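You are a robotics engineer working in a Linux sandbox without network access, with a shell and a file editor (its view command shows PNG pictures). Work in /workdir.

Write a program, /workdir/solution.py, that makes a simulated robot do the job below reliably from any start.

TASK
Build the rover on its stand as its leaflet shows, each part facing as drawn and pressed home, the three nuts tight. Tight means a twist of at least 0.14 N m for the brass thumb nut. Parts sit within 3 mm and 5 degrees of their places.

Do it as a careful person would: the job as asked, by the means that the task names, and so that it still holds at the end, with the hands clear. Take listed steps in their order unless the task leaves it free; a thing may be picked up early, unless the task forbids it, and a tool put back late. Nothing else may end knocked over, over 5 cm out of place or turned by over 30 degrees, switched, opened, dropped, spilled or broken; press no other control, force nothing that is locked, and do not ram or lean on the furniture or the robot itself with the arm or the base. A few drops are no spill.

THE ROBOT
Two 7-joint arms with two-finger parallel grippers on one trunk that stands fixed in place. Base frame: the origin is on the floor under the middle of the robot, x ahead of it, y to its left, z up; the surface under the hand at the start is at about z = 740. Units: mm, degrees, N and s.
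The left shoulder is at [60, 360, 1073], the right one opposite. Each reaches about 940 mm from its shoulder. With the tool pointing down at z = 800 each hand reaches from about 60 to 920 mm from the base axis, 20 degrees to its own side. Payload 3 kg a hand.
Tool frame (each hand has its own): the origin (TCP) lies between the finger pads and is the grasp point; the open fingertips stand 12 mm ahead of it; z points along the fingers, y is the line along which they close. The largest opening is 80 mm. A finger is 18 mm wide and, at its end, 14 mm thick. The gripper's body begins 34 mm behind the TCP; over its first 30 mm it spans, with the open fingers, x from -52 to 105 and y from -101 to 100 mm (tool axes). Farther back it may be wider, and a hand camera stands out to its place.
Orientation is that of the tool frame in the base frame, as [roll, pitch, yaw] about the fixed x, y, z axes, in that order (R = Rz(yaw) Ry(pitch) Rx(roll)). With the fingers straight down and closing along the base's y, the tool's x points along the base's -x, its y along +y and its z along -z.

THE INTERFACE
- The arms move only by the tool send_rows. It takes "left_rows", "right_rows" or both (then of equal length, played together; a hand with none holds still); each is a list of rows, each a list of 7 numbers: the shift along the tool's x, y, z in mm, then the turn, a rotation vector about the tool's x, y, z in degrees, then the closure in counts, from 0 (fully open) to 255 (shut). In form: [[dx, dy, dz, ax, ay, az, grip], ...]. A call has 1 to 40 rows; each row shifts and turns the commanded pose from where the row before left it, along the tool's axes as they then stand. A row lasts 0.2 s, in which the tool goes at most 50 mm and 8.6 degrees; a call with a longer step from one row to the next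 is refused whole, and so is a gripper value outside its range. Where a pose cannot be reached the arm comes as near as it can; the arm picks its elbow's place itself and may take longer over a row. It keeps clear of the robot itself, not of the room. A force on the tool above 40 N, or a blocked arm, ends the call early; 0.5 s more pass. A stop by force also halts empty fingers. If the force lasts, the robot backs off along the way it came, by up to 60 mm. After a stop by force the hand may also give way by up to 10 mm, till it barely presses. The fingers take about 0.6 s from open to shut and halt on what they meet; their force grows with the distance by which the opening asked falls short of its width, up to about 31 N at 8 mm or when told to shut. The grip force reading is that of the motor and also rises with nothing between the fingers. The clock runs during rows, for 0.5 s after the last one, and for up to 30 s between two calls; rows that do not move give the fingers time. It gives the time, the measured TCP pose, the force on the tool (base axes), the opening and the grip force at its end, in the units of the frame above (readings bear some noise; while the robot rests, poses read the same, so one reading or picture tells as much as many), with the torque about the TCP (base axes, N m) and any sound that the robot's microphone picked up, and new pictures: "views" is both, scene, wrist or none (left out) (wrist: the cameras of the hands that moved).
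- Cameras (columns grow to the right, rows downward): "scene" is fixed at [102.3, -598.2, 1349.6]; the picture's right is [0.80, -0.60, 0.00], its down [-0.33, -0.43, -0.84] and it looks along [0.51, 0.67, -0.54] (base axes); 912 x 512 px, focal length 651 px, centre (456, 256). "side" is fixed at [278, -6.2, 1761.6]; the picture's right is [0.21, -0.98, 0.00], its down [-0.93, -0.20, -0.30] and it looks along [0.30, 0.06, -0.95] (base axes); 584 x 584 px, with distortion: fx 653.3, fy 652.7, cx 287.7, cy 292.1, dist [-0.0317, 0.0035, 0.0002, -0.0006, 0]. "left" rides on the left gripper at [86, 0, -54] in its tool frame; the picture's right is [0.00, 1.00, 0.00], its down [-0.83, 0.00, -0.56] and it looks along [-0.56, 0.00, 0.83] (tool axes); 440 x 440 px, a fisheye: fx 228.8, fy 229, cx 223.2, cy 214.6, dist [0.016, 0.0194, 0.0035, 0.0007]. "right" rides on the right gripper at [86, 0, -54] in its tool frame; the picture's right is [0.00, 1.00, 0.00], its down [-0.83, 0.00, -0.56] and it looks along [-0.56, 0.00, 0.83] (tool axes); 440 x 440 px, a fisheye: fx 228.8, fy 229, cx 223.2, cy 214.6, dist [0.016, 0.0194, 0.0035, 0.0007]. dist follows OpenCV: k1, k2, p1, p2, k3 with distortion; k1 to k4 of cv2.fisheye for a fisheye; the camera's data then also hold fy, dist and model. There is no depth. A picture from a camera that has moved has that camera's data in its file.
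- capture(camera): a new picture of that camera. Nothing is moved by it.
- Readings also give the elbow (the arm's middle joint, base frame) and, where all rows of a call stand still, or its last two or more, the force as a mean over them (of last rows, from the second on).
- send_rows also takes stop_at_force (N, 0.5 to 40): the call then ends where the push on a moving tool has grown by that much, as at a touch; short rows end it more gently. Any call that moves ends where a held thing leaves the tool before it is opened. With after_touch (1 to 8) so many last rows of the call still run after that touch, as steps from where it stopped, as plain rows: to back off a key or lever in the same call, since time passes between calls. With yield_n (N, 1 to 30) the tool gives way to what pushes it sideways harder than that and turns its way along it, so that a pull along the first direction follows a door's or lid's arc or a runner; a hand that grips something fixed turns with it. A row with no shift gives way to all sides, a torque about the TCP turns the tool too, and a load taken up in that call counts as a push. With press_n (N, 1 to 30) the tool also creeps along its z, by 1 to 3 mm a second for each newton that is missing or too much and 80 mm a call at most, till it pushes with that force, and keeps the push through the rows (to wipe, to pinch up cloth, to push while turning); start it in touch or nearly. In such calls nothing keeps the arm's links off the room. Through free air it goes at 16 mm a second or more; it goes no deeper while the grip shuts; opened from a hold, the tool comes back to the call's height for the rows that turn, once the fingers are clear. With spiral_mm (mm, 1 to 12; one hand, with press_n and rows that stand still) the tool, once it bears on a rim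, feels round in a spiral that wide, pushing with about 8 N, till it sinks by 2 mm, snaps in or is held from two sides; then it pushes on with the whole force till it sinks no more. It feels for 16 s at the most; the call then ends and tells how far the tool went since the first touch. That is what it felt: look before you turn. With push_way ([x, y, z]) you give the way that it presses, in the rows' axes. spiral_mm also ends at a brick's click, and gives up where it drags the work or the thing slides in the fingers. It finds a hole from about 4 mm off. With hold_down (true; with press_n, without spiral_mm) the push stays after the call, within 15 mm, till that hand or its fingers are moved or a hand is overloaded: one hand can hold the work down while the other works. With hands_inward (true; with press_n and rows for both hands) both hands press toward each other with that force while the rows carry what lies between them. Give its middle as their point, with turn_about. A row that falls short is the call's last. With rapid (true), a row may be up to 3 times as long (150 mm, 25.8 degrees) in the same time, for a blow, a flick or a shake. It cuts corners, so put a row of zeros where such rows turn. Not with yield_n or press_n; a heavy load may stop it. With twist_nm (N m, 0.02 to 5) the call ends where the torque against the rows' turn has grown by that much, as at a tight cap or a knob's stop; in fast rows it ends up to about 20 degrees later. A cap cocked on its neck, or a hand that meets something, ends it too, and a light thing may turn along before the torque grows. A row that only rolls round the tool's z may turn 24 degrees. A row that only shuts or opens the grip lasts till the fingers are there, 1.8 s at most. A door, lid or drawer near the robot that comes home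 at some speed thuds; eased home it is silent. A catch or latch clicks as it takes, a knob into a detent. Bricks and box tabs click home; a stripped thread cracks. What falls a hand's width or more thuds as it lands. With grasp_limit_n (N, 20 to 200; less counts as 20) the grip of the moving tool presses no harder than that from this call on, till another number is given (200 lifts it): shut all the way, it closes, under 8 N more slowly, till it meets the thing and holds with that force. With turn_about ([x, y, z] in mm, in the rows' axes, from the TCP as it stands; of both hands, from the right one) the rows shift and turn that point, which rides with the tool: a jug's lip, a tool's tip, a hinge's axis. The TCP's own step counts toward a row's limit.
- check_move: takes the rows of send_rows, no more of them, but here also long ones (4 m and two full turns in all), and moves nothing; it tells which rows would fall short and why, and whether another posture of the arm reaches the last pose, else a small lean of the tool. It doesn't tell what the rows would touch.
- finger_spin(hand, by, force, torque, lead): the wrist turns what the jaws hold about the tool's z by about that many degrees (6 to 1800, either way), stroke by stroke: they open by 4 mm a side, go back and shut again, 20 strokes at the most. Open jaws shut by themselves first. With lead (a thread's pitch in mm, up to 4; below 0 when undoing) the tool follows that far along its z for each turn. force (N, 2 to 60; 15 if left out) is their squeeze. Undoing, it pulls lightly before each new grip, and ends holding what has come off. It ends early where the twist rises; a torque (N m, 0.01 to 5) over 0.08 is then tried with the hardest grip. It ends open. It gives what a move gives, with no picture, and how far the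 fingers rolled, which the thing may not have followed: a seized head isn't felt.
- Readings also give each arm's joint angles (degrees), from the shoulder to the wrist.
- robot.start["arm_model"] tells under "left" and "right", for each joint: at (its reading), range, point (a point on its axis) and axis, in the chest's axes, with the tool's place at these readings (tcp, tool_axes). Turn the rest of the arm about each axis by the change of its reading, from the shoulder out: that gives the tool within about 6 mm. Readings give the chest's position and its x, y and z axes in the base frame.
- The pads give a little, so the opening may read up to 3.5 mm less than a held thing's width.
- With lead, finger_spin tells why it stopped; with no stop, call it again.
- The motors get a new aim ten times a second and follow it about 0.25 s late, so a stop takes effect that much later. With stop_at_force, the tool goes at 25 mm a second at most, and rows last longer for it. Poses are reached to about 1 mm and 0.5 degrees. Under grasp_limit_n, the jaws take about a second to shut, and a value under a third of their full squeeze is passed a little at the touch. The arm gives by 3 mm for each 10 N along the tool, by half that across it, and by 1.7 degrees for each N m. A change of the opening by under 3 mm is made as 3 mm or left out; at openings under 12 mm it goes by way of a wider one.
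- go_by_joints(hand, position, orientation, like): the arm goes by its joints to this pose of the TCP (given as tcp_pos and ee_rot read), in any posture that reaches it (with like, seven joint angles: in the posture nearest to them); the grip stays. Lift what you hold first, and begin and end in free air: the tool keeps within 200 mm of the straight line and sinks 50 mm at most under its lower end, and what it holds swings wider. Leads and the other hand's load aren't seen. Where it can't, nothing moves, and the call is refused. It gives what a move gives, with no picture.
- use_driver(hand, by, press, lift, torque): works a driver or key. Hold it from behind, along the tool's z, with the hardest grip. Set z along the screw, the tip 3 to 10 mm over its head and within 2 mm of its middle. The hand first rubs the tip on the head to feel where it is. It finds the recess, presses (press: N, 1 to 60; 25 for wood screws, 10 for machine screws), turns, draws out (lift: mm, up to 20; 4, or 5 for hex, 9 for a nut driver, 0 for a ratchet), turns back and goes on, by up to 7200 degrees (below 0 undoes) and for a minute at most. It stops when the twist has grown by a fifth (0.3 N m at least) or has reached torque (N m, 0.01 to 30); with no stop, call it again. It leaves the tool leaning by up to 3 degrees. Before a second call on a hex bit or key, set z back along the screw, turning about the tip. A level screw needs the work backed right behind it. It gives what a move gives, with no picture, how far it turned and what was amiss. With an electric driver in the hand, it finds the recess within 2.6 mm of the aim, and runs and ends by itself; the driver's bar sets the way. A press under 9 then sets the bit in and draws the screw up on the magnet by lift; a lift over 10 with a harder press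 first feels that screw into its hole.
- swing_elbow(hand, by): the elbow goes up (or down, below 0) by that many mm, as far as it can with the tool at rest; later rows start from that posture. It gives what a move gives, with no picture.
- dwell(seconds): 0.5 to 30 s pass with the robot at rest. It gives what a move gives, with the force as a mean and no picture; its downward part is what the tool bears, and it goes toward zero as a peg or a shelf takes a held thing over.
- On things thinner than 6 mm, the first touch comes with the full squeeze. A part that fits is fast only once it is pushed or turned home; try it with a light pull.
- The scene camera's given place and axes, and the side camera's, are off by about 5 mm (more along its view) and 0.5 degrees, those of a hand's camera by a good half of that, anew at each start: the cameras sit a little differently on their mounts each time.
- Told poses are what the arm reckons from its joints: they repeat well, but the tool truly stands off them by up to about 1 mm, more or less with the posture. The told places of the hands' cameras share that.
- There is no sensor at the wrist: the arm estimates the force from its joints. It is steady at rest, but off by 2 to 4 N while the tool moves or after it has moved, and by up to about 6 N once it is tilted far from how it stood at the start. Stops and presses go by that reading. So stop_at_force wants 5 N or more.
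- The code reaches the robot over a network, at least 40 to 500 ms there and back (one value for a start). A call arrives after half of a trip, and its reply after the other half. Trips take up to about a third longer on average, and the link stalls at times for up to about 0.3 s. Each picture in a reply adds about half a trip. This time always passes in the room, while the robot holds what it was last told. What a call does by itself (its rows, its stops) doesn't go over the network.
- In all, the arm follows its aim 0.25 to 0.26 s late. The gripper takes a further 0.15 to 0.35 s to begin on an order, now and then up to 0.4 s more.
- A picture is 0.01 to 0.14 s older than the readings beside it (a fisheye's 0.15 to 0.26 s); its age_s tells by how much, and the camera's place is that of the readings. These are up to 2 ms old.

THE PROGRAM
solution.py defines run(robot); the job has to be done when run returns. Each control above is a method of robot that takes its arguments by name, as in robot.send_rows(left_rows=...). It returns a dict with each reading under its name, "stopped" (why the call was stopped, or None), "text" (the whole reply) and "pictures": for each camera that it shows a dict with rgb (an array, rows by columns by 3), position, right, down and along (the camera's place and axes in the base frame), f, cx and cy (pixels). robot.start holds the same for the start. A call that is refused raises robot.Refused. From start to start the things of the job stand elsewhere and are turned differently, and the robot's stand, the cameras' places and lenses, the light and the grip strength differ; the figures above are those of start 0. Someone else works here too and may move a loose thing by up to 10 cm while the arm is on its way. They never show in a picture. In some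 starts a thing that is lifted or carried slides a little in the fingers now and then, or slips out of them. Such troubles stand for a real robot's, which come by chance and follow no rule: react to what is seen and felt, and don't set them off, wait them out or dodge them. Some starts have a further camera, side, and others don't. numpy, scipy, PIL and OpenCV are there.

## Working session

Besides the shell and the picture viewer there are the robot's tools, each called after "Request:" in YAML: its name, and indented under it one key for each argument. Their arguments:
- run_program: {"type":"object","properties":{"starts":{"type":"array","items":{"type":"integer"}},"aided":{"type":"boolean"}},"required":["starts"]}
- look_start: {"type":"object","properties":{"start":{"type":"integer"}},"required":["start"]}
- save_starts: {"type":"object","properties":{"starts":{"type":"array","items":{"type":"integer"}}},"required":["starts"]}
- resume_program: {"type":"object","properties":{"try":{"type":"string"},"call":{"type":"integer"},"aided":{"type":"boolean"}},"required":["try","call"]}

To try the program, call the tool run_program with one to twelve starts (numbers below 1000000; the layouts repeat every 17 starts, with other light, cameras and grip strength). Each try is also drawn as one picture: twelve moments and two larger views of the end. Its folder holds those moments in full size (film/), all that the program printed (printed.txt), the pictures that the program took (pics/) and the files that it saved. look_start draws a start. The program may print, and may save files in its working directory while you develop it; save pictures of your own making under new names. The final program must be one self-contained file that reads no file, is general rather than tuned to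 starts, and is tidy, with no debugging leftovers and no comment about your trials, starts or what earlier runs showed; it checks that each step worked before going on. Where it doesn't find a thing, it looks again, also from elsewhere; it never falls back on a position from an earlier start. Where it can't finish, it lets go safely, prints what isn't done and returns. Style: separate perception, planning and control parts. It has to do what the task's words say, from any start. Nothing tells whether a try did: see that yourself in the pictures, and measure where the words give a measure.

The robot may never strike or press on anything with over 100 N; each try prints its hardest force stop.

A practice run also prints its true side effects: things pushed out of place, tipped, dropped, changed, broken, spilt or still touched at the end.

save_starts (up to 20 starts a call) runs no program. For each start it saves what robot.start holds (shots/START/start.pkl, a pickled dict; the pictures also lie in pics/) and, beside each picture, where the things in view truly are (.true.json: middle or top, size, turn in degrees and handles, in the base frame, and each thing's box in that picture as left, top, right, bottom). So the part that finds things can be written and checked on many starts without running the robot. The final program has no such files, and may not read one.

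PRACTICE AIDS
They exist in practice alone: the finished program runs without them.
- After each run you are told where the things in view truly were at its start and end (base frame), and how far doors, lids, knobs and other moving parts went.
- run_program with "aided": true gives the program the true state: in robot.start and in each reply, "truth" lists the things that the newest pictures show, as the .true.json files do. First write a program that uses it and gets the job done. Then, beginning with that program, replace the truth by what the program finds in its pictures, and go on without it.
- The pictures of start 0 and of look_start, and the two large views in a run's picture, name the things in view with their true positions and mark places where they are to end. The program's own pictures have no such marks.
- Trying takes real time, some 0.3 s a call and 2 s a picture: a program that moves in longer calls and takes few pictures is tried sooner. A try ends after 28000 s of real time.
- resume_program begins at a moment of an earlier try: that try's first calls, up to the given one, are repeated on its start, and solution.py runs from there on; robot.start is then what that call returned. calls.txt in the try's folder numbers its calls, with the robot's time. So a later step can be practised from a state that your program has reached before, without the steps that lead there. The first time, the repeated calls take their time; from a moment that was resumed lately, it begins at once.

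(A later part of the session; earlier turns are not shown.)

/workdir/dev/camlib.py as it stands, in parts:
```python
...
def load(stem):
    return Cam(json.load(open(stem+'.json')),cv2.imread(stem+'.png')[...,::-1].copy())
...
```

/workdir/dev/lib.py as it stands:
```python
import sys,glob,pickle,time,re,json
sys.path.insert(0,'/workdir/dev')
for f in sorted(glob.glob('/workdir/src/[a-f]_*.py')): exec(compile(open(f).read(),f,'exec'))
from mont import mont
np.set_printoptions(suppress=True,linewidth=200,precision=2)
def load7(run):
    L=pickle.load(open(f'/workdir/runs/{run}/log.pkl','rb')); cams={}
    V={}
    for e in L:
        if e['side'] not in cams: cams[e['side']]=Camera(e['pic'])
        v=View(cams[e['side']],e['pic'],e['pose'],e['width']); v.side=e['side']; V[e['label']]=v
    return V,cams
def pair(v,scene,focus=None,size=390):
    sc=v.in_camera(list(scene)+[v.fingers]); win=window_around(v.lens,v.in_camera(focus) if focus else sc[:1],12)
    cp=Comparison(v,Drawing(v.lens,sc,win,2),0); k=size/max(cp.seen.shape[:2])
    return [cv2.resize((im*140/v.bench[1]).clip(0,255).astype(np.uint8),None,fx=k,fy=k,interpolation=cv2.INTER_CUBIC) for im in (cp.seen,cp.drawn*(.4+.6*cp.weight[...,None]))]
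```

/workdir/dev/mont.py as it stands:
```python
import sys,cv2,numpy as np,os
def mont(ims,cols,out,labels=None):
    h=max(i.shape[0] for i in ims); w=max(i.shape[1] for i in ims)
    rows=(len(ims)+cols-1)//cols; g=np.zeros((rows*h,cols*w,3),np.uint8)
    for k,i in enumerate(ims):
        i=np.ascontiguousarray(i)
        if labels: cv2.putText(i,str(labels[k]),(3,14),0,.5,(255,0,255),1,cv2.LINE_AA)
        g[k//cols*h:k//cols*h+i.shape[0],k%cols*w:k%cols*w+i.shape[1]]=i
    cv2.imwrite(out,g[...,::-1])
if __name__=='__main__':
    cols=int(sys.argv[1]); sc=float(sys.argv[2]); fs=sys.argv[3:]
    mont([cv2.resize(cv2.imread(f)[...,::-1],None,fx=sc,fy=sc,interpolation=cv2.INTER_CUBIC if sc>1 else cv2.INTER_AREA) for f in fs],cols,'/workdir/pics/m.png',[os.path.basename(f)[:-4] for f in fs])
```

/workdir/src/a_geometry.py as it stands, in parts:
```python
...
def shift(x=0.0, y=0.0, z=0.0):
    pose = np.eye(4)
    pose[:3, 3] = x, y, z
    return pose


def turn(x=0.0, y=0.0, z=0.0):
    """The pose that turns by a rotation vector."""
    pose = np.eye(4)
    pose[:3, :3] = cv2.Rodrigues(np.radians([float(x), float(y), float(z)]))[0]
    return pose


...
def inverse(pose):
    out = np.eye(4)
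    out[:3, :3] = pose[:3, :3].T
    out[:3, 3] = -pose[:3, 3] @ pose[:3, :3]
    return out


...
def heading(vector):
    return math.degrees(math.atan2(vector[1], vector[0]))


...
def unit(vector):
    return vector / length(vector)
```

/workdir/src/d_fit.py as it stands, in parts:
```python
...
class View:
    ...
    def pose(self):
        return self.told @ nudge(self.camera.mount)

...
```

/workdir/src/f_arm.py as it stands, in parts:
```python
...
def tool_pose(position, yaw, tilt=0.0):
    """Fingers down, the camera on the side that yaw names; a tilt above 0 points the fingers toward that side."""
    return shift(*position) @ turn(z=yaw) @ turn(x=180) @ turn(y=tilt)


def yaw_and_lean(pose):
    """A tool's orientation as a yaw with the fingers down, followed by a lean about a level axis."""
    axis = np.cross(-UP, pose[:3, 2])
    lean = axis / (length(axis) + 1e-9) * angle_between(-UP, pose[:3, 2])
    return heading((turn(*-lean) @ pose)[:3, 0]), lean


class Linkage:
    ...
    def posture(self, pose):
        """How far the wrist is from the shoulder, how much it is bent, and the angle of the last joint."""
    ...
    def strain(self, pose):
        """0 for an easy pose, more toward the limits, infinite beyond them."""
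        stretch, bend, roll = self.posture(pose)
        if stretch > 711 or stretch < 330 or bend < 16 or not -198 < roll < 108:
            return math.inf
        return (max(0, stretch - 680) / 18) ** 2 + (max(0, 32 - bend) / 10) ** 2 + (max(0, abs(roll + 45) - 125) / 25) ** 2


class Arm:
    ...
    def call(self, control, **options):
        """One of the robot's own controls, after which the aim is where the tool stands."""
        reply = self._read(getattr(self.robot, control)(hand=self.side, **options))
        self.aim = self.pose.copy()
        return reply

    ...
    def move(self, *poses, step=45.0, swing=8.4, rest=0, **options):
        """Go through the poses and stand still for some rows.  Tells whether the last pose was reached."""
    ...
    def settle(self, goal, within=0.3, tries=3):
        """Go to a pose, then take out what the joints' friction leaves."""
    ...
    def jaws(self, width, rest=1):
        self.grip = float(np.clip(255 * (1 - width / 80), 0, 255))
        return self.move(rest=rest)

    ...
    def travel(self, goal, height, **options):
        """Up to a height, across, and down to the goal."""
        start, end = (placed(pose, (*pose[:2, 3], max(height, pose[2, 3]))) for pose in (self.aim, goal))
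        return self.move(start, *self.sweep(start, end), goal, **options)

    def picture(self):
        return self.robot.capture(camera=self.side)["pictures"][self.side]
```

View /workdir/pics/m.png

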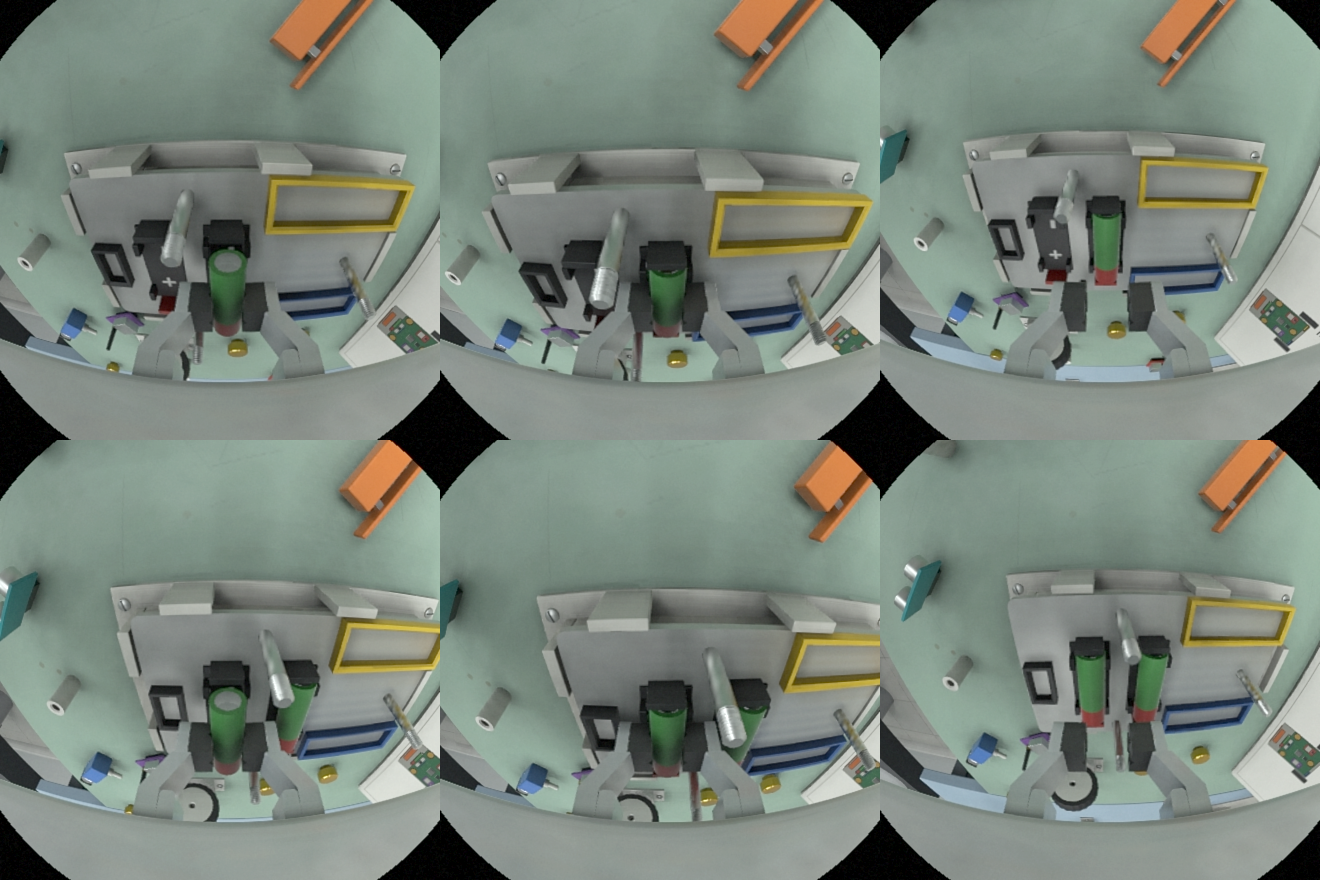

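```bash
cd /workdir && df -h . | tail -1 && rm runs/007_start*/../004_start0/*.pkl 2>/dev/null
cat > solution.py <<'E'
for f in 'a_geometry b_shapes f_arm'.split(): exec(open(f'/workdir/src/{f}.py').read())
import pickle,os,re
START=int(os.getcwd().split('start')[-1])
LOG=[]
def shot(a,label):
    a.picture(); LOG.append(dict(label=label,side=a.side,pose=a.pose.copy(),width=a.width)); pickle.dump(LOG,open('log.pkl','wb'))
def park(a):
    s=1 if a.side=='left' else -1; a.travel(tool_pose((380,s*480,1020),180+s*15),930)
up=lambda T,d: shift(0,0,d)@T
def vantage(a,point,yaw,tilt,where):
    out=unit((np.array(point)-a.linkage.shoulder)*(1,1,0))
    c=[(a.linkage.strain(T)+l/20,l,T) for l in(0,6,12,18,24,30,36) for T in [shift(*point)@turn(*np.cross(out,UP)*l)@tool_pose((0,0,0),heading(out)+yaw,tilt)@shift(*-np.array(where))]]
    return min(c,key=lambda e:e[:2])
def data(robot,A):
    L=pickle.load(open('/workdir/dev/layouts.pkl','rb'))[START%17]
    w=[t['centre'] for t in L if t['name']=='rover wheel']; C=np.array([w[0][0]+75,np.mean([a[1] for a in w]),770])
    rng=np.random.default_rng(START)
    for side,a in A.items():
        s=1 if side=='left' else -1
        def look(label,point,yaw,tilt,where,z=900):
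            c,l,T=vantage(a,point,yaw,tilt,where)
            if c>100: print('skip',label); return
            ok=a.travel(T,z,rest=3); print(side,label,ok,l,np.round(a.linkage.posture(T)),a.joints,six(inverse(T)@a.pose).round(1)); shot(a,label)
        look('over',(650,s*100,740),180,15,(20,0,290))
        for i,(yaw,tilt) in enumerate([(180,0),(180+s*90,20),(180-s*90,0),(180-s*170,25)]): look(f'cal{i}',C,yaw,tilt,(20,0,115))
        for i,(x,y) in enumerate([(60,190),(-140,170)]): look(f'survey{i}',C+(x,s*y,-30),180,15,(25,0,190))
        mine=[t for t in L if s*(t['centre'][1]-C[1])>0 and t['centre'][0]<C[0]+60]
        for k in rng.permutation(len(mine))[:3]: look('close '+mine[k]['name'],mine[k]['centre'],180+rng.uniform(-90,90),rng.uniform(0,20),(0,0,80))
        park(a)
CH=shift(680.8,30.05,770)
def P(x,y,yaw,z=740): return shift(x,y,z)@turn(z=yaw)
def say(a,label,goal): print(f"  {label}: t={a.reply['t']:.1f} off={(a.pose[:3,3]-goal[:3,3]).round(1)} yaw={yaw_and_lean(a.pose)[0]:.1f} F={a.force} T={a.torque} w={a.width} stop={(a.reply['stopped'] or '')[:110]}",re.findall('heard.*|fingers rolled.*|strokes.*',a.reply['text']))
def nuts(robot,A):
    JOBS=[('sleeve','left',P(548,172,0),shift(-24,41,0),(0,0),14,180,14,37.8),
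    ('sleeve','right',P(620,-192,0),shift(58,0,0),(0,0),14,180,14,37.8),('sleeve','right',P(525,17,0),shift(-24,-41,0),(0,0),14,180,14,37.8),
    ('deck','left',P(739,272,-1),shift(16,0,28),(-3.8,0),9,180,20,9.8),('nut','right',P(491,-251,0),shift(58,0,30.2),(0,0),7,180,22,7.6)]
    last=None
    for name,side,part,target,xy,tip,yaw,w,entry in JOBS:
        a=A[side]; print('==',name)
        if last is not None and last is not a: park(last)
        last=a; target=CH@target
        G=tool_pose((*xy,tip+12),yaw); pick,place=part@G,target@G
        if name=='nut':
            if START==17:
                G=shift(0,0,10.4+5.5)@tool_pose((0,0,0),0,20)@shift(0,0,-4); pick=part@turn(z=100)@G; place=target@turn(z=15)@G
            else: place=target@turn(z=115)@G
            print(a.linkage.posture(pick),a.linkage.posture(place))
        a.jaws(min(80,w+16)); a.travel(up(pick,15),880); a.settle(pick); a.jaws(0,rest=2)
        a.travel(up(place,entry+12),870); a.settle(up(place,entry+3))
        a.move(up(a.aim,-entry-4),step=3,stop_at_force=7); say(a,'down',place)
        way=[float(v) for v in -UP@place[:3,:3]]
        if name!='nut':
            if a.pose[2,3]-place[2,3]>2: a.move(rest=3,press_n=8,spiral_mm=3); say(a,'spiral',place)
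            if a.pose[2,3]-place[2,3]>2: a.move(up(a.aim,place[2,3]-a.pose[2,3]-2),step=4,stop_at_force=7); say(a,'down',place)
            a.jaws(w+5,rest=2); a.move(up(a.pose,40)); continue
        a.move(rest=3,press_n=6,spiral_mm=3,push_way=way); say(a,'spiral',place)
        centre=(a.pose@inverse(G))[:3,3]; yaw0=heading((a.pose@inverse(G))[:3,0]); z=centre[2]
        at=lambda ang,z: shift(centre[0],centre[1],z)@turn(z=yaw0+ang)@G
        if START==34:
            for tq in(.16,.16,.16,.16,.16,.2,.3,.45,.7,1.2):
                a.call('finger_spin',by=900,force=20,torque=tq,lead=1.25); say(a,f'spin {tq}',place)
            return
        span=70 if START==17 else 260; sw=8.4 if START==17 else 23
        a.move(at(0,z-1.5)); 
        for k in range(45):
            z1=max(z-1.25*span/360,target[2,3]); n=int(np.ceil(span/sw))
            ok=a.move(*[at(-span*i/n,z+(z1-z)*i/n-(1.5 if k==0 else 0)) for i in range(1,n+1)],swing=sw+.1,twist_nm=.25); z=z1; say(a,f'stroke {k}',place)
            if k<2:
                T=a.aim; a.move(up(T,4),step=2,rest=3); say(a,'pull',place); a.move(T)
            if not ok and z<target[2,3]+2: break
            a.jaws(30); a.move(*[at(-span*i/n,z) for i in range(n-1,-1,-1)],swing=sw+.1,rest=1); a.jaws(0); say(a,'regrip',place)
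        a.move(rest=4); say(a,'rest',place)
        a.jaws(30); a.move(*[at(-span*i/n,z) for i in range(n-1,-1,-1)],swing=sw+.1,rest=1); a.move(at(-5,z),rest=3); say(a,'free',place); a.jaws(0); a.move(rest=3); say(a,'regrip',place)
        for ang in list(range(6,16))+[17,19,22,25,30,35,40,50,60]: a.move(at(-ang,z),rest=2); say(a,f'step {ang}',place)
        a.jaws(30); a.move(rest=3); say(a,'open',place); shot(a,'nut')
def run(robot):
    A={h:Arm(robot,h) for h in('left','right')}
    for a in A.values(): park(a)
    (nuts if START in(0,17,34) else data)(robot,A)
E
```

```text
/dev/vda        252G  1.7G   80G   3% /
```

Request:
run_program:
  starts: [0,17,34,2,4,7,8,9,12,13,14,22]

```text
start 0: the program crashed; ended at 166 s after 101 calls; force stops 0; side effects: none; picture: runs/008_start0/film.png
truly, at the start (base frame, mm): controller deck middle [739.0, 272.0, 750.0], turned -91.0 degrees; spacer sleeve middle [620.0, -192.0, 754.0], turned -126.0 degrees; spacer sleeve middle [525.0, 17.0, 754.0], turned -173.0 degrees; spacer sleeve middle [548.0, 172.0, 754.0], turned 18.0 degrees; yellow gear motor middle [613.0, 308.0, 751.0], turned 98.0 degrees; rover wheel middle [606.0, 195.0, 771.0], turned 0.0 degrees; battery middle [539.0, 302.0, 747.0], turned -74.0 degrees; blue gear motor middle [493.0, -108.0, 751.0], turned -42.0 degrees; rover wheel middle [606.0, -135.0, 771.0], turned -180.0 degrees; battery middle [475.0, 159.0, 747.0], turned -117.0 degrees; brass thumb nut middle [751.0, -111.0, 748.0], turned -59.0 degrees; brass thumb nut middle [491.0, -251.0, 748.0], turned 114.0 degrees; brass thumb nut middle [685.0, -128.0, 748.0], turned -168.0 degrees; driver module middle [757.0, -258.0, 750.0], turned -96.0 degrees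; radio module middle [574.0, -77.0, 760.0], turned 115.0 degrees; range sensor middle [518.0, 91.0, 754.0], turned -136.0 degrees
truly, at the end (base frame, mm): controller deck middle [695.0, 30.0, 808.0], turned -90.0 degrees; spacer sleeve middle [737.0, 30.0, 784.0], turned -128.0 degrees; spacer sleeve middle [655.0, -11.0, 784.0], turned -172.0 degrees; spacer sleeve middle [655.0, 71.0, 784.0], turned 17.0 degrees; yellow gear motor middle [613.0, 308.0, 751.0], turned 98.0 degrees; rover wheel middle [606.0, 195.0, 771.0], turned 0.0 degrees; battery middle [539.0, 302.0, 747.0], turned -74.0 degrees; blue gear motor middle [493.0, -108.0, 751.0], turned -42.0 degrees; rover wheel middle [606.0, -135.0, 771.0], turned 180.0 degrees; battery middle [475.0, 159.0, 747.0], turned -117.0 degrees; brass thumb nut middle [751.0, -111.0, 748.0], turned -59.0 degrees; brass thumb nut middle [737.0, 30.0, 814.0], turned 14.0 degrees; brass thumb nut middle [685.0, -128.0, 748.0], turned -168.0 degrees; driver module middle [757.0, -258.0, 750.0], turned -96.0 degrees; radio module middle [574.0, -77.0, 760.0], turned 115.0 degrees; range sensor middle [518.0, 91.0, 754.0], turned -136.0 degrees
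 the commanded pose now l []
  spiral: t=138.7 off=[-1.1 -0.1  6.1] yaw=-64.8 F=[-1.1  0.2  1.9] T=[ 0.14 -0.43  0.  ] w=20.4 stop=stopped in row 3 (right hand): it sank and bears again, or is held from two sides; the commanded pose is now t []
  stroke 0: t=143.7 off=[-1.  -0.2  5.7] yaw=70.2 F=[ 3.  -2.1  3.3] T=[ 0.17  0.07 -0.15] w=20.4 stop= []
  pull: t=145.2 off=[-0.8 -0.2  6.6] yaw=70.3 F=[ 0.8 -1.2 -3.3] T=[ 0.05 -0.09 -0.1 ] w=20.4 stop= []
  regrip: t=149.1 off=[-1.4  0.2  3.8] yaw=70.2 F=[-0.1 -1.1  0.6] T=[ 0.17 -0.33  0.08] w=20.7 stop= []
  stroke 1: t=149.9 off=[-1.4  0.2  3.8] yaw=70.2 F=[-0.1 -1.4  0.6] T=[ 0.19 -0.34  0.09] w=20.7 stop= []
  pull: t=151.4 off=[-1.6  0.3  6.5] yaw=70.2 F=[-2.6  0.1 -4.4] T=[ 0.12 -0.72 -0.19] w=20.7 stop= []
  regrip: t=155.3 off=[-1.2 -0.2  4. ] yaw=70.1 F=[ 2.  -0.4 -0.3] T=[ 0.06 -0.29 -0.06] w=20.7 stop= []
  stroke 2: t=156.1 off=[-1.2 -0.2  4. ] yaw=70.1 F=[ 2.  -0.5 -0.5] T=[ 0.05 -0.28 -0.06] w=20.7 stop= []
  regrip: t=159.0 off=[-1.3 -0.1  3.8] yaw=69.7 F=[ 3.2 -0.1 -0.4] T=[ 0.19 -0.06 -0.15] w=20.7 stop= []
  stroke 3: t=159.7 off=[-1.3 -0.1  3.8] yaw=69.7 F=[ 3.2  0.1 -0.5] T=[ 0.19 -0.06 -0.17] w=20.7 stop= []
  regrip: t=162.6 off=[-1.   0.2  3.7] yaw=69.6 F=[ 5.4  0.2 -1.7] T=[ 0.23  0.06 -0.03] w=20.7 stop= []
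  stroke 4: t=163.4 off=[-1.   0.2  3.7] yaw=69.6 F=[ 5.4  0.2 -1.6] T=[ 0.23  0.05 -0.03] w=20.7 stop= []
  rest: t=164.8 off=[-1.   0.2  3.7] yaw=69.6 F=[ 5.6  0.2 -1.6] T=[ 0.23  0.08 -0.02] w=20.7 stop= []
Traceback (most recent call last):
  File "solution.py", line 79, in run
    (nuts if START in(0,17,34) else data)(robot,A)
    ~~~~~~~~~~~~~~~~~~~~~~~~~~~~~~~~~~~~~^^^^^^^^^
  File "solution.py", line 73, in nuts
    a.jaws(30); a.move(*[at(-span*i/n,z) for i in range(n-1,-1,-1)],swing=sw+.1,rest=1); a.move(at(-5,z),rest=3); say(a,'free',place); a.jaws(0); a.move(rest=3); say(a,'regrip',place)
                ~~~~~~^^^^^^^^^^^^^^^^^^^^^^^^^^^^^^^^^^^^^^^^^^^^^^^^^^^^^^^^^^^^^^^^^
  File "<string>", line 90, in move
Refused: row 1 steps farther than a row can; nothing moved

start 17: the program ran to its end; ended at 470 s after 221 calls; force stops 0; side effects: none; picture: runs/008_start17/film.png
truly, at the start (base frame, mm): controller deck middle [739.0, 272.0, 750.0], turned -91.0 degrees; spacer sleeve middle [620.0, -192.0, 754.0], turned -126.0 degrees; spacer sleeve middle [525.0, 17.0, 754.0], turned -173.0 degrees; spacer sleeve middle [548.0, 172.0, 754.0], turned 18.0 degrees; yellow gear motor middle [613.0, 308.0, 751.0], turned 98.0 degrees; rover wheel middle [606.0, 195.0, 771.0], turned 0.0 degrees; battery middle [539.0, 302.0, 747.0], turned -74.0 degrees; blue gear motor middle [493.0, -108.0, 751.0], turned -42.0 degrees; rover wheel middle [606.0, -135.0, 771.0], turned -180.0 degrees; battery middle [475.0, 159.0, 747.0], turned -117.0 degrees; brass thumb nut middle [751.0, -111.0, 748.0], turned -59.0 degrees; brass thumb nut middle [491.0, -251.0, 748.0], turned 114.0 degrees; brass thumb nut middle [685.0, -128.0,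 748.0], turned -168.0 degrees; driver module middle [757.0, -258.0, 750.0], turned -96.0 degrees; radio module middle [574.0, -77.0, 760.0], turned 115.0 degrees; range sensor middle [518.0, 91.0, 754.0], turned -136.0 degrees
truly, at the end (base frame, mm): controller deck middle [696.0, 30.0, 808.0], turned -91.0 degrees; spacer sleeve middle [738.0, 30.0, 784.0], turned -122.0 degrees; spacer sleeve middle [656.0, -11.0, 784.0], turned 176.0 degrees; spacer sleeve middle [657.0, 71.0, 784.0], turned 9.0 degrees; yellow gear motor middle [613.0, 308.0, 751.0], turned 98.0 degrees; rover wheel middle [606.0, 195.0, 771.0], turned 0.0 degrees; battery middle [539.0, 302.0, 747.0], turned -74.0 degrees; blue gear motor middle [493.0, -108.0, 751.0], turned -42.0 degrees; rover wheel middle [606.0, -135.0, 771.0], turned -180.0 degrees; battery middle [475.0, 159.0, 747.0], turned -117.0 degrees; brass thumb nut middle [751.0, -111.0, 748.0], turned -59.0 degrees; brass thumb nut middle [738.0, 29.0, 809.0], turned -151.0 degrees; brass thumb nut middle [685.0, -128.0, 748.0], turned -168.0 degrees; driver module middle [757.0, -258.0, 750.0], turned -96.0 degrees; radio module middle [574.0, -77.0, 760.0], turned 115.0 degrees; range sensor middle [518.0, 91.0, 754.0], turned -136.0 degrees
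01 -0.05] w=19.8 stop= []
  stroke 27: t=426.4 off=[-3.9  4.2  6.8] yaw=-55.0 F=[8.1 0.1 0.5] T=[ 0.07 -0.1   0.08] w=19.8 stop= []
  rest: t=428.1 off=[-3.8  4.2  6.5] yaw=-54.8 F=[7.6 1.7 0.3] T=[ 0.02 -0.09  0.08] w=19.8 stop= []
  free: t=435.0 off=[-2.8 -1.3 -1.7] yaw=10.0 F=[ 2.5 -1.3  0.6] T=[ 0.04  0.18 -0.11] w=29.6 stop= []
  regrip: t=438.0 off=[-2.8 -0.8 -1.9] yaw=10.0 F=[1.9 1.2 0.7] T=[ 0.    0.11 -0.12] w=20.5 stop= []
  step 6: t=439.4 off=[-2.8 -0.7 -1.9] yaw=8.9 F=[0.  3.  0.9] T=[-0.09  0.07 -0.09] w=20.5 stop= []
  step 7: t=440.9 off=[-2.8 -0.6 -1.9] yaw=8.0 F=[0.2 2.3 0.9] T=[-0.06  0.05 -0.04] w=20.5 stop= []
  step 8: t=442.4 off=[-2.8 -0.6 -1.9] yaw=7.1 F=[0.6 2.8 0.9] T=[-0.19  0.12 -0.04] w=20.5 stop= []
  step 9: t=443.9 off=[-2.8 -0.5 -1.9] yaw=6.1 F=[0.4 2.4 0.8] T=[-0.08  0.21 -0.02] w=20.5 stop= []
  step 10: t=445.4 off=[-2.8 -0.5 -1.9] yaw=5.2 F=[0.1 2.5 0.9] T=[ 0.    0.25 -0.05] w=20.5 stop= []
  step 11: t=446.9 off=[-2.8 -0.4 -1.9] yaw=4.0 F=[-0.3  1.8  1.1] T=[0.07 0.22 0.02] w=20.5 stop= []
  step 12: t=448.3 off=[-2.8 -0.4 -1.9] yaw=3.0 F=[0.5 1.4 1.3] T=[ 0.06  0.27 -0.01] w=20.5 stop= []
  step 13: t=449.8 off=[-2.8 -0.3 -1.9] yaw=2.1 F=[0.6 1.5 0.8] T=[ 0.02  0.23 -0.05] w=20.5 stop= []
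  step 14: t=451.3 off=[-2.8 -0.3 -1.9] yaw=1.1 F=[1.1 1.5 0.5] T=[ 0.04  0.23 -0.08] w=20.5 stop= []
  step 15: t=452.8 off=[-2.8 -0.2 -1.9] yaw=0.2 F=[0.6 1.1 0.7] T=[ 0.08  0.15 -0.08] w=20.5 stop= []
  step 17: t=454.3 off=[-3.  -0.3 -1.9] yaw=-2.1 F=[-0.6  1.   0.9] T=[ 0.08  0.07 -0.09] w=20.5 stop= []
  step 19: t=455.7 off=[-3.  -0.2 -1.9] yaw=-3.8 F=[-0.2  1.8  1.2] T=[ 0.04  0.21 -0.13] w=20.5 stop= []
  step 22: t=457.2 off=[-3.   0.  -1.9] yaw=-6.8 F=[0.1 1.7 0.5] T=[ 0.07  0.23 -0.02] w=20.5 stop= []
  step 25: t=458.7 off=[-3.   0.2 -1.9] yaw=-10.0 F=[1.8 1.7 0.6] T=[0.11 0.25 0.04] w=20.5 stop= []
  step 30: t=460.3 off=[-2.8  0.3 -1.9] yaw=-15.0 F=[1.1 4.1 0.8] T=[ 0.1   0.16 -0.15] w=20.8 stop= []
  step 35: t=461.8 off=[-2.7  0.7 -2. ] yaw=-20.2 F=[ 0.7  3.9 -0.4] T=[ 0.09 -0.05 -0.23] w=20.8 stop= []
  step 40: t=463.2 off=[-2.8  1.1 -2. ] yaw=-24.7 F=[1.1 3.  0.4] T=[ 0.22  0.09 -0.08] w=20.8 stop= []
  step 50: t=464.9 off=[-2.5  1.6 -2. ] yaw=-35.0 F=[1.3 3.6 0.4] T=[ 0.12  0.   -0.17] w=20.8 stop= []
  step 60: t=466.6 off=[-2.1  1.6 -1.5] yaw=-45.1 F=[ 3.6  5.5 -0.5] T=[ 0.17 -0.1  -0.06] w=20.8 stop= []
  open: t=469.8 off=[-2.1  1.7 -1.7] yaw=-45.1 F=[ 0.9 -0.7 -0.8] T=[-0.07 -0.03 -0.07] w=30.7 stop= []

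start 34: the program ran to its end; ended at 606 s after 93 calls; force stops 0; side effects: none; picture: runs/008_start34/film.png
truly, at the start (base frame, mm): controller deck middle [740.0, 272.0, 750.0], turned -91.0 degrees; spacer sleeve middle [620.0, -192.0, 754.0], turned -126.0 degrees; spacer sleeve middle [525.0, 17.0, 754.0], turned -173.0 degrees; spacer sleeve middle [548.0, 172.0, 754.0], turned 18.0 degrees; yellow gear motor middle [613.0, 308.0, 751.0], turned 98.0 degrees; rover wheel middle [606.0, 195.0, 771.0], turned 0.0 degrees; battery middle [539.0, 302.0, 747.0], turned -74.0 degrees; blue gear motor middle [493.0, -108.0, 751.0], turned -42.0 degrees; rover wheel middle [606.0, -135.0, 771.0], turned -180.0 degrees; battery middle [475.0, 159.0, 747.0], turned -117.0 degrees; brass thumb nut middle [751.0, -111.0, 748.0], turned -59.0 degrees; brass thumb nut middle [491.0, -251.0, 748.0], turned 114.0 degrees; brass thumb nut middle [685.0, -128.0, 748.0], turned -168.0 degrees; driver module middle [757.0, -258.0, 750.0], turned -96.0 degrees; radio module middle [574.0, -77.0, 760.0], turned 115.0 degrees; range sensor middle [518.0, 90.0, 754.0], turned -136.0 degrees
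truly, at the end (base frame, mm): controller deck middle [696.0, 30.0, 808.0], turned -91.0 degrees; spacer sleeve middle [738.0, 30.0, 784.0], turned -127.0 degrees; spacer sleeve middle [655.0, -11.0, 784.0], turned -172.0 degrees; spacer sleeve middle [656.0, 71.0, 784.0], turned 18.0 degrees; yellow gear motor middle [613.0, 308.0, 751.0], turned 98.0 degrees; rover wheel middle [606.0, 195.0, 771.0], turned 0.0 degrees; battery middle [539.0, 302.0, 747.0], turned -74.0 degrees; blue gear motor middle [493.0, -108.0, 751.0], turned -42.0 degrees; rover wheel middle [606.0, -135.0, 771.0], turned -180.0 degrees; battery middle [475.0, 159.0, 747.0], turned -117.0 degrees; brass thumb nut middle [751.0, -111.0, 748.0], turned -59.0 degrees; brass thumb nut middle [738.0, 29.0, 809.0], turned -160.0 degrees; brass thumb nut middle [685.0, -128.0, 748.0], turned -168.0 degrees; driver module middle [757.0, -258.0, 750.0], turned -96.0 degrees; radio module middle [574.0, -77.0, 760.0], turned 115.0 degrees; range sensor middle [518.0, 90.0, 754.0], turned -136.0 degrees
: the force on the tool changed by as much as was asked; the commanded pose now li []
  spiral: t=122.5 off=[-2.3 -1.4  1.1] yaw=180.0 F=[-0.4  0.   2. ] T=[ 0.12 -0.08  0.1 ] w=19.2 stop=stopped in row 3 (left hand): it sank and bears again, or is held from two sides; the commanded pose is now th []
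== nut
(372.2137271310957, 10.720861129619411, 14.195693277576083) (696.3791038887157, 60.814034045797094, -85.11394718486122)
  down: t=150.2 off=[-1.  -0.8  6.3] yaw=-65.1 F=[ 1.2 -1.2  0.8] T=[0.25 0.09 0.06] w=20.5 stop=stopped in row 4 (right hand): the force on the tool changed by as much as was asked; the commanded pose now l []
  spiral: t=155.0 off=[-0.7 -0.6  6.2] yaw=-64.5 F=[-1.1 -1.3  2.2] T=[ 0.07  0.1  -0.01] w=20.5 stop=stopped in row 3 (right hand): it sank and bears again, or is held from two sides; the commanded pose is now t []
  spin 0.16: t=207.5 off=[-0.6 -1.1  4.6] yaw=115.0 F=[-0.3  0.3  0.8] T=[-0.01  0.1   0.18] w=32.9 stop= ['fingers rolled: 900.0', 'strokes: 6']
  spin 0.16: t=268.6 off=[-0.8 -1.4  4.1] yaw=114.1 F=[-0.7  0.4  2.1] T=[-0.16  0.04  0.1 ] w=33.6 stop= ['fingers rolled: 900.0', 'strokes: 6']
  spin 0.16: t=313.3 off=[-0.5 -0.9  4.2] yaw=-95.1 F=[0.6 0.1 0.2] T=[0.11 0.17 0.12] w=32.7 stop=the twist at the wrist rose to the torque asked for ['fingers rolled: 374.0', 'strokes: 5']
  spin 0.16: t=327.0 off=[-0.7 -0.9  4.3] yaw=-118.2 F=[0.  0.1 0.6] T=[-0.02  0.14  0.03] w=32.7 stop=the twist at the wrist rose to the torque asked for ['fingers rolled: 21.0', 'strokes: 2']
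  spin 0.16: t=339.4 off=[-0.6 -1.1  4.3] yaw=-120.8 F=[-0.6  2.5  0.5] T=[-0.3   0.1   0.06] w=32.7 stop=the twist at the wrist rose to the torque asked for ['fingers rolled: 2.0', 'strokes: 2']
  spin 0.2: t=357.1 off=[-1.3 -2.1  4.3] yaw=-144.4 F=[ 0.1  0.1 -0.5] T=[-0.01  0.13  0.13] w=32.5 stop=the twist at the wrist rose to the torque asked for ['fingers rolled: 76.0', 'strokes: 2']
  spin 0.3: t=418.5 off=[-0.2 -2.4  4.6] yaw=105.9 F=[ 0.1  0.1 -0.7] T=[ 0.06  0.2  -0.02] w=32.7 stop= ['fingers rolled: 830.0', 'strokes: 6']
  spin 0.45: t=483.4 off=[ 0.3 -1.7  3.9] yaw=105.5 F=[-0.7  0.8  0.7] T=[ 0.01  0.03 -0.06] w=32.7 stop= ['fingers rolled: 900.0', 'strokes: 6']
  spin 0.7: t=544.8 off=[-0.8 -1.6  3.8] yaw=105.1 F=[0.1 0.5 1.4] T=[0.   0.29 0.1 ] w=32.7 stop= ['fingers rolled: 900.0', 'strokes: 6']
  spin 1.2: t=606.4 off=[-0.3 -2.1  3.7] yaw=105.0 F=[-0.6  0.   0. ] T=[-0.09  0.14  0.08] w=32.5 stop= ['fingers rolled: 900.0', 'strokes: 6']

start 2: the program ran to its end; ended at 120 s after 44 calls; force stops 0; side effects: none; picture: runs/008_start2/film.png
truly, at the start (base frame, mm): controller deck middle [844.0, 175.0, 750.0], turned 173.0 degrees; spacer sleeve middle [799.0, 83.0, 754.0], turned 175.0 degrees; spacer sleeve middle [641.0, -123.0, 754.0], turned -46.0 degrees; spacer sleeve middle [805.0, -231.0, 754.0], turned -3.0 degrees; yellow gear motor middle [607.0, 165.0, 751.0], turned -86.0 degrees; rover wheel middle [706.0, 145.0, 771.0], turned 0.0 degrees; battery middle [678.0, 252.0, 747.0], turned -101.0 degrees; blue gear motor middle [784.0, -126.0, 751.0], turned 72.0 degrees; rover wheel middle [706.0, -185.0, 771.0], turned -180.0 degrees; battery middle [583.0, 258.0, 747.0], turned -110.0 degrees; brass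 thumb nut middle [605.0, -235.0, 748.0], turned -30.0 degrees; brass thumb nut middle [615.0, 24.0, 748.0], turned 51.0 degrees; brass thumb nut middle [691.0, 79.0, 748.0], turned -8.0 degrees; driver module middle [870.0, -122.0, 750.0], turned 104.0 degrees; radio module middle [704.0, -132.0, 760.0], turned -137.0 degrees; range sensor middle [829.0, -300.0, 754.0], turned -139.0 degrees
truly, at the end (base frame, mm): controller deck middle [844.0, 175.0, 750.0], turned 173.0 degrees; spacer sleeve middle [799.0, 83.0, 754.0], turned 175.0 degrees; spacer sleeve middle [641.0, -123.0, 754.0], turned -46.0 degrees; spacer sleeve middle [805.0, -231.0, 754.0], turned -3.0 degrees; yellow gear motor middle [607.0, 165.0, 751.0], turned -86.0 degrees; rover wheel middle [706.0, 145.0, 771.0], turned 0.0 degrees; battery middle [678.0, 252.0, 747.0], turned -101.0 degrees; blue gear motor middle [784.0, -126.0, 751.0], turned 72.0 degrees; rover wheel middle [706.0, -185.0, 771.0], turned -180.0 degrees; battery middle [583.0, 258.0, 747.0], turned -110.0 degrees; brass thumb nut middle [605.0, -235.0, 748.0], turned -30.0 degrees; brass thumb nut middle [615.0, 24.0, 748.0], turned 51.0 degrees; brass thumb nut middle [691.0, 79.0, 748.0], turned -8.0 degrees; driver module middle [870.0, -122.0, 750.0], turned 104.0 degrees; radio module middle [704.0, -132.0, 760.0], turned -137.0 degrees; range sensor middle [829.0, -300.0, 754.0], turned -139.0 degrees
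left over True 6 [677.  83.   0.] [17.2, 39.5, 10.1, 66.5, -6.0, 83.5, 2.9] [-0.   0.6  0.3  0.1 -0.  -0.1]
left cal0 True 12 [682.  49.   0.] [21.9, 55.6, 9.4, 63.9, -10.0, 49.3, 4.4] [-0.   0.   0.5 -0.1  0.1  0. ]
left cal1 True 12 [680.  53.  65.] [15.3, 56.0, 7.2, 65.7, 20.2, 51.6, 67.3] [-0.3 -0.2  0.3  0.2  0.1  0.1]
left cal2 True 12 [662.  45. -88.] [12.8, 53.8, 23.9, 71.7, -25.7, 47.4, -76.3] [ 0.2  0.5  0.7  0.1  0.  -0.1]
left cal3 True 36 [573.  25.  -3.] [9.4, 44.9, 20.0, 102.5, -163.3, 28.2, -19.9] [ 0.4  0.1  0.1  0.2 -0.2 -0. ]
left survey0 True 24 [681.  56.   0.] [2.5, 51.9, 17.9, 64.3, -16.5, 57.0, 7.2] [ 0.7 -0.3 -0.   0.1 -0.  -0.2]
left survey1 True 0 [663.  78.   0.] [6.4, 46.2, 19.8, 72.3, -13.7, 79.0, 7.0] [ 0.2 -0.4 -0.2  0.  -0.  -0.1]
left close brass thumb nut True 0 [583.  47. -59.] [9.6, 44.0, 29.5, 96.7, -39.6, 55.0, -45.5] [-0.4 -0.1  0.4  0.2  0.1 -0. ]
left close brass thumb nut True 0 [618.  50.  38.] [11.5, 45.6, 14.3, 88.5, -10.4, 50.2, 46.0] [ 0.2 -0.2  0.3 -0.1 -0.2 -0.1]
left close rover wheel True 0 [599.  48. -74.] [-5.7, 44.5, 31.0, 93.0, -34.0, 53.1, -58.6] [-0.4 -0.2  0.9 -0.   0.   0. ]
right over True 6 [677.  83.   0.] [15.8, 39.7, 12.3, 66.4, -7.5, 83.6, 3.7] [-0.1 -0.5 -0.  -0.   0.   0.2]
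right cal0 True 12 [664.  45.   0.] [17.6, 51.2, 10.9, 72.2, -11.1, 45.6, 5.2] [-0.  -0.3  0.4 -0.2  0.  -0.1]
right cal1 True 12 [663.  50.  63.] [11.6, 51.8, 8.2, 73.2, 20.7, 48.5, 65.9] [-0.4  0.   0.2 -0.1  0.2 -0.1]
right cal2 True 6 [676.  54. -88.] [11.2, 55.9, 24.7, 65.5, -24.3, 57.5, -78.0] [ 0.1 -0.1  0.1 -0.3  0.1  0. ]
right cal3 True 36 [556.  27.  -2.] [-3.3, 45.6, 29.9, 107.7, -163.8, 32.0, -26.4] [-0.   0.4 -0.2  0.1 -0.1 -0.1]
right survey0 True 24 [673.  54.   0.] [-7.0, 51.7, 27.7, 68.0, -25.5, 56.7, 11.0] [ 0.5 -0.1  0.3 -0.  -0.1 -0.2]
right survey1 True 0 [651.  76.   0.] [-6.0, 46.2, 31.7, 76.9, -21.6, 78.5, 11.2] [ 0.1 -0.1 -0.2 -0.1 -0.1 -0.2]
right close spacer sleeve True 0 [607.  60.   9.] [-3.4, 46.0, 30.0, 91.3, -21.1, 62.5, 23.5] [0.4 0.1 0.3 0.1 0.  0.2]
right close range sensor True 12 [686.  60.  11.] [-9.6, 61.0, 21.9, 61.7, -18.5, 60.9, 20.0] [ 0.1 -0.2  0.5  0.1 -0.   0.1]
right close radio module True 0 [608.  50. -68.] [-4.4, 49.0, 35.5, 89.4, -47.2, 60.0, -53.3] [ 0.2  0.1  0.6 -0.  -0.1  0. ]

start 4: the program ran to its end; ended at 102 s after 44 calls; force stops 0; side effects: none; picture: runs/008_start4/film.png
truly, at the start (base frame, mm): controller deck middle [746.0, 104.0, 750.0], turned -93.0 degrees; spacer sleeve middle [559.0, -194.0, 754.0], turned 42.0 degrees; spacer sleeve middle [758.0, 4.0, 754.0], turned -19.0 degrees; spacer sleeve middle [600.0, -226.0, 754.0], turned 104.0 degrees; yellow gear motor middle [621.0, 145.0, 751.0], turned -86.0 degrees; rover wheel middle [606.0, 45.0, 771.0], turned 0.0 degrees; battery middle [534.0, 177.0, 747.0], turned -106.0 degrees; blue gear motor middle [764.0, -274.0, 751.0], turned -132.0 degrees; rover wheel middle [606.0, -285.0, 771.0], turned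 -180.0 degrees; battery middle [472.0, 27.0, 747.0], turned -118.0 degrees; brass thumb nut middle [661.0, -231.0, 748.0], turned -120.0 degrees; brass thumb nut middle [563.0, -367.0, 748.0], turned 174.0 degrees; brass thumb nut middle [540.0, -68.0, 748.0], turned 34.0 degrees; driver module middle [771.0, -377.0, 750.0], turned -169.0 degrees; radio module middle [493.0, -311.0, 760.0], turned -162.0 degrees; range sensor middle [536.0, -232.0, 754.0], turned 11.0 degrees
truly, at the end (base frame, mm): controller deck middle [746.0, 104.0, 750.0], turned -93.0 degrees; spacer sleeve middle [559.0, -194.0, 754.0], turned 42.0 degrees; spacer sleeve middle [758.0, 4.0, 754.0], turned -19.0 degrees; spacer sleeve middle [600.0, -226.0, 754.0], turned 104.0 degrees; yellow gear motor middle [621.0, 145.0, 751.0], turned -86.0 degrees; rover wheel middle [606.0, 45.0, 771.0], turned 0.0 degrees; battery middle [534.0, 177.0, 747.0], turned -106.0 degrees; blue gear motor middle [764.0, -274.0, 751.0], turned -132.0 degrees; rover wheel middle [606.0, -285.0, 771.0], turned -180.0 degrees; battery middle [472.0, 27.0, 747.0], turned -118.0 degrees; brass thumb nut middle [661.0, -231.0, 748.0], turned -120.0 degrees; brass thumb nut middle [563.0, -367.0, 748.0], turned 174.0 degrees; brass thumb nut middle [540.0, -68.0, 748.0], turned 34.0 degrees; driver module middle [771.0, -377.0, 750.0], turned -169.0 degrees; radio module middle [493.0, -311.0, 760.0], turned -162.0 degrees; range sensor middle [536.0, -232.0, 754.0], turned 11.0 degrees
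left over True 6 [677.  83.   0.] [18.8, 39.6, 7.7, 66.2, -4.9, 83.6, 2.2] [-0.9  0.4  0.4 -0.1  0.1  0.1]
left cal0 True 6 [684.  56.   0.] [31.2, 55.3, 10.5, 62.7, -10.0, 56.9, 4.4] [-0.3  0.2  0.5  0.1  0.1 -0.2]
left cal1 True 6 [679.  59.  68.] [25.5, 54.7, 6.3, 66.0, 18.2, 57.9, 70.8] [-0.  -0.2  0.5  0.  -0.2 -0.1]
left cal2 True 6 [664.  52. -88.] [22.2, 53.1, 25.3, 71.3, -24.8, 54.6, -77.0] [-0.3  0.3  0.9 -0.1  0.1  0. ]
left cal3 True 36 [544.  29.  -1.] [0.7, 47.9, 38.0, 111.0, -163.8, 35.0, -32.9] [-0.3 -0.5  0.4 -0.   0.   0.1]
left survey0 True 18 [659.  59.   0.] [-1.0, 50.3, 36.0, 72.9, -30.5, 63.0, 14.2] [-0.7 -0.6  0.9  0.  -0.1  0. ]
left survey1 True 0 [618.  71.   0.] [0.8, 43.1, 41.6, 87.7, -26.8, 75.4, 15.7] [-0.7  0.   0.6 -0.1 -0.2 -0.1]
left close battery True 0 [444.  34. -54.] [-22.6, 31.1, 46.9, 128.2, -51.4, 45.6, -34.3] [-1.   0.1  0.9 -0.2 -0.   0.2]
left close brass thumb nut True 0 [633.  65. -17.] [14.2, 55.5, 40.7, 81.7, -39.8, 73.6, -0.1] [-0.3 -0.1  0.5 -0.3  0.1  0.2]
left close yellow gear motor True 0 [566.  53. -42.] [-8.1, 44.5, 39.7, 100.9, -46.9, 63.7, -25.0] [-0.5  0.6  0.5 -0.2 -0.   0. ]
right over True 6 [676.  83.   0.] [16.2, 39.4, 11.6, 66.9, -7.1, 83.2, 3.5] [ 0.4 -0.3 -0.2  0.1 -0.2  0.2]
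right cal0 True 0 [598.  49.   0.] [12.5, 36.6, 10.0, 94.4, -7.7, 49.9, 4.5] [ 0.3 -0.8  0.1 -0.1  0.2  0. ]
right cal1 True 0 [593.  53.  65.] [9.4, 36.8, 3.0, 95.8, 22.7, 53.2, 66.2] [-0.6  0.2 -0.2  0.2  0.1  0.1]
right cal2 True 0 [578.  47. -88.] [0.7, 35.8, 25.2, 99.7, -19.2, 48.9, -76.8] [ 0.2  0.9  0.2 -0.1  0.  -0.2]
right cal3 True 30 [446.  30.  -1.] [-13.1, 29.4, 33.0, 132.0, -163.4, 34.0, -20.3] [-0.9  0.7 -0.5 -0.  -0.2  0. ]
right survey0 True 6 [686.  77.   0.] [-5.8, 51.4, 16.6, 62.0, -13.0, 77.2, 5.4] [ 0.1 -0.4  1.3  0.  -0.1 -0.1]
right survey1 True 0 [532.  62.   0.] [-12.7, 22.5, 22.6, 111.7, -9.2, 62.9, 6.2] [ 0.  -0.4  0.8  0.1 -0.  -0.2]
right close spacer sleeve True 0 [444.  30. -73.] [-12.7, 24.4, 31.7, 129.6, -36.3, 35.0, -57.6] [ 0.6  0.1  0.4  0.1 -0.1  0.1]
right close brass thumb nut True 0 [548.  45. -59.] [-4.0, 37.5, 24.1, 106.3, -43.9, 51.4, -48.6] [0.3 0.3 0.7 0.1 0.1 0. ]
right close spacer sleeve True 0 [505.  43.  43.] [-6.8, 28.5, 17.4, 118.2, 2.5, 41.9, 51.0] [-0.7 -0.4  0.7 -0.1  0.2 -0.2]

start 7: the program ran to its end; ended at 98 s after 44 calls; force stops 0; side effects: none; picture: runs/008_start7/film.png
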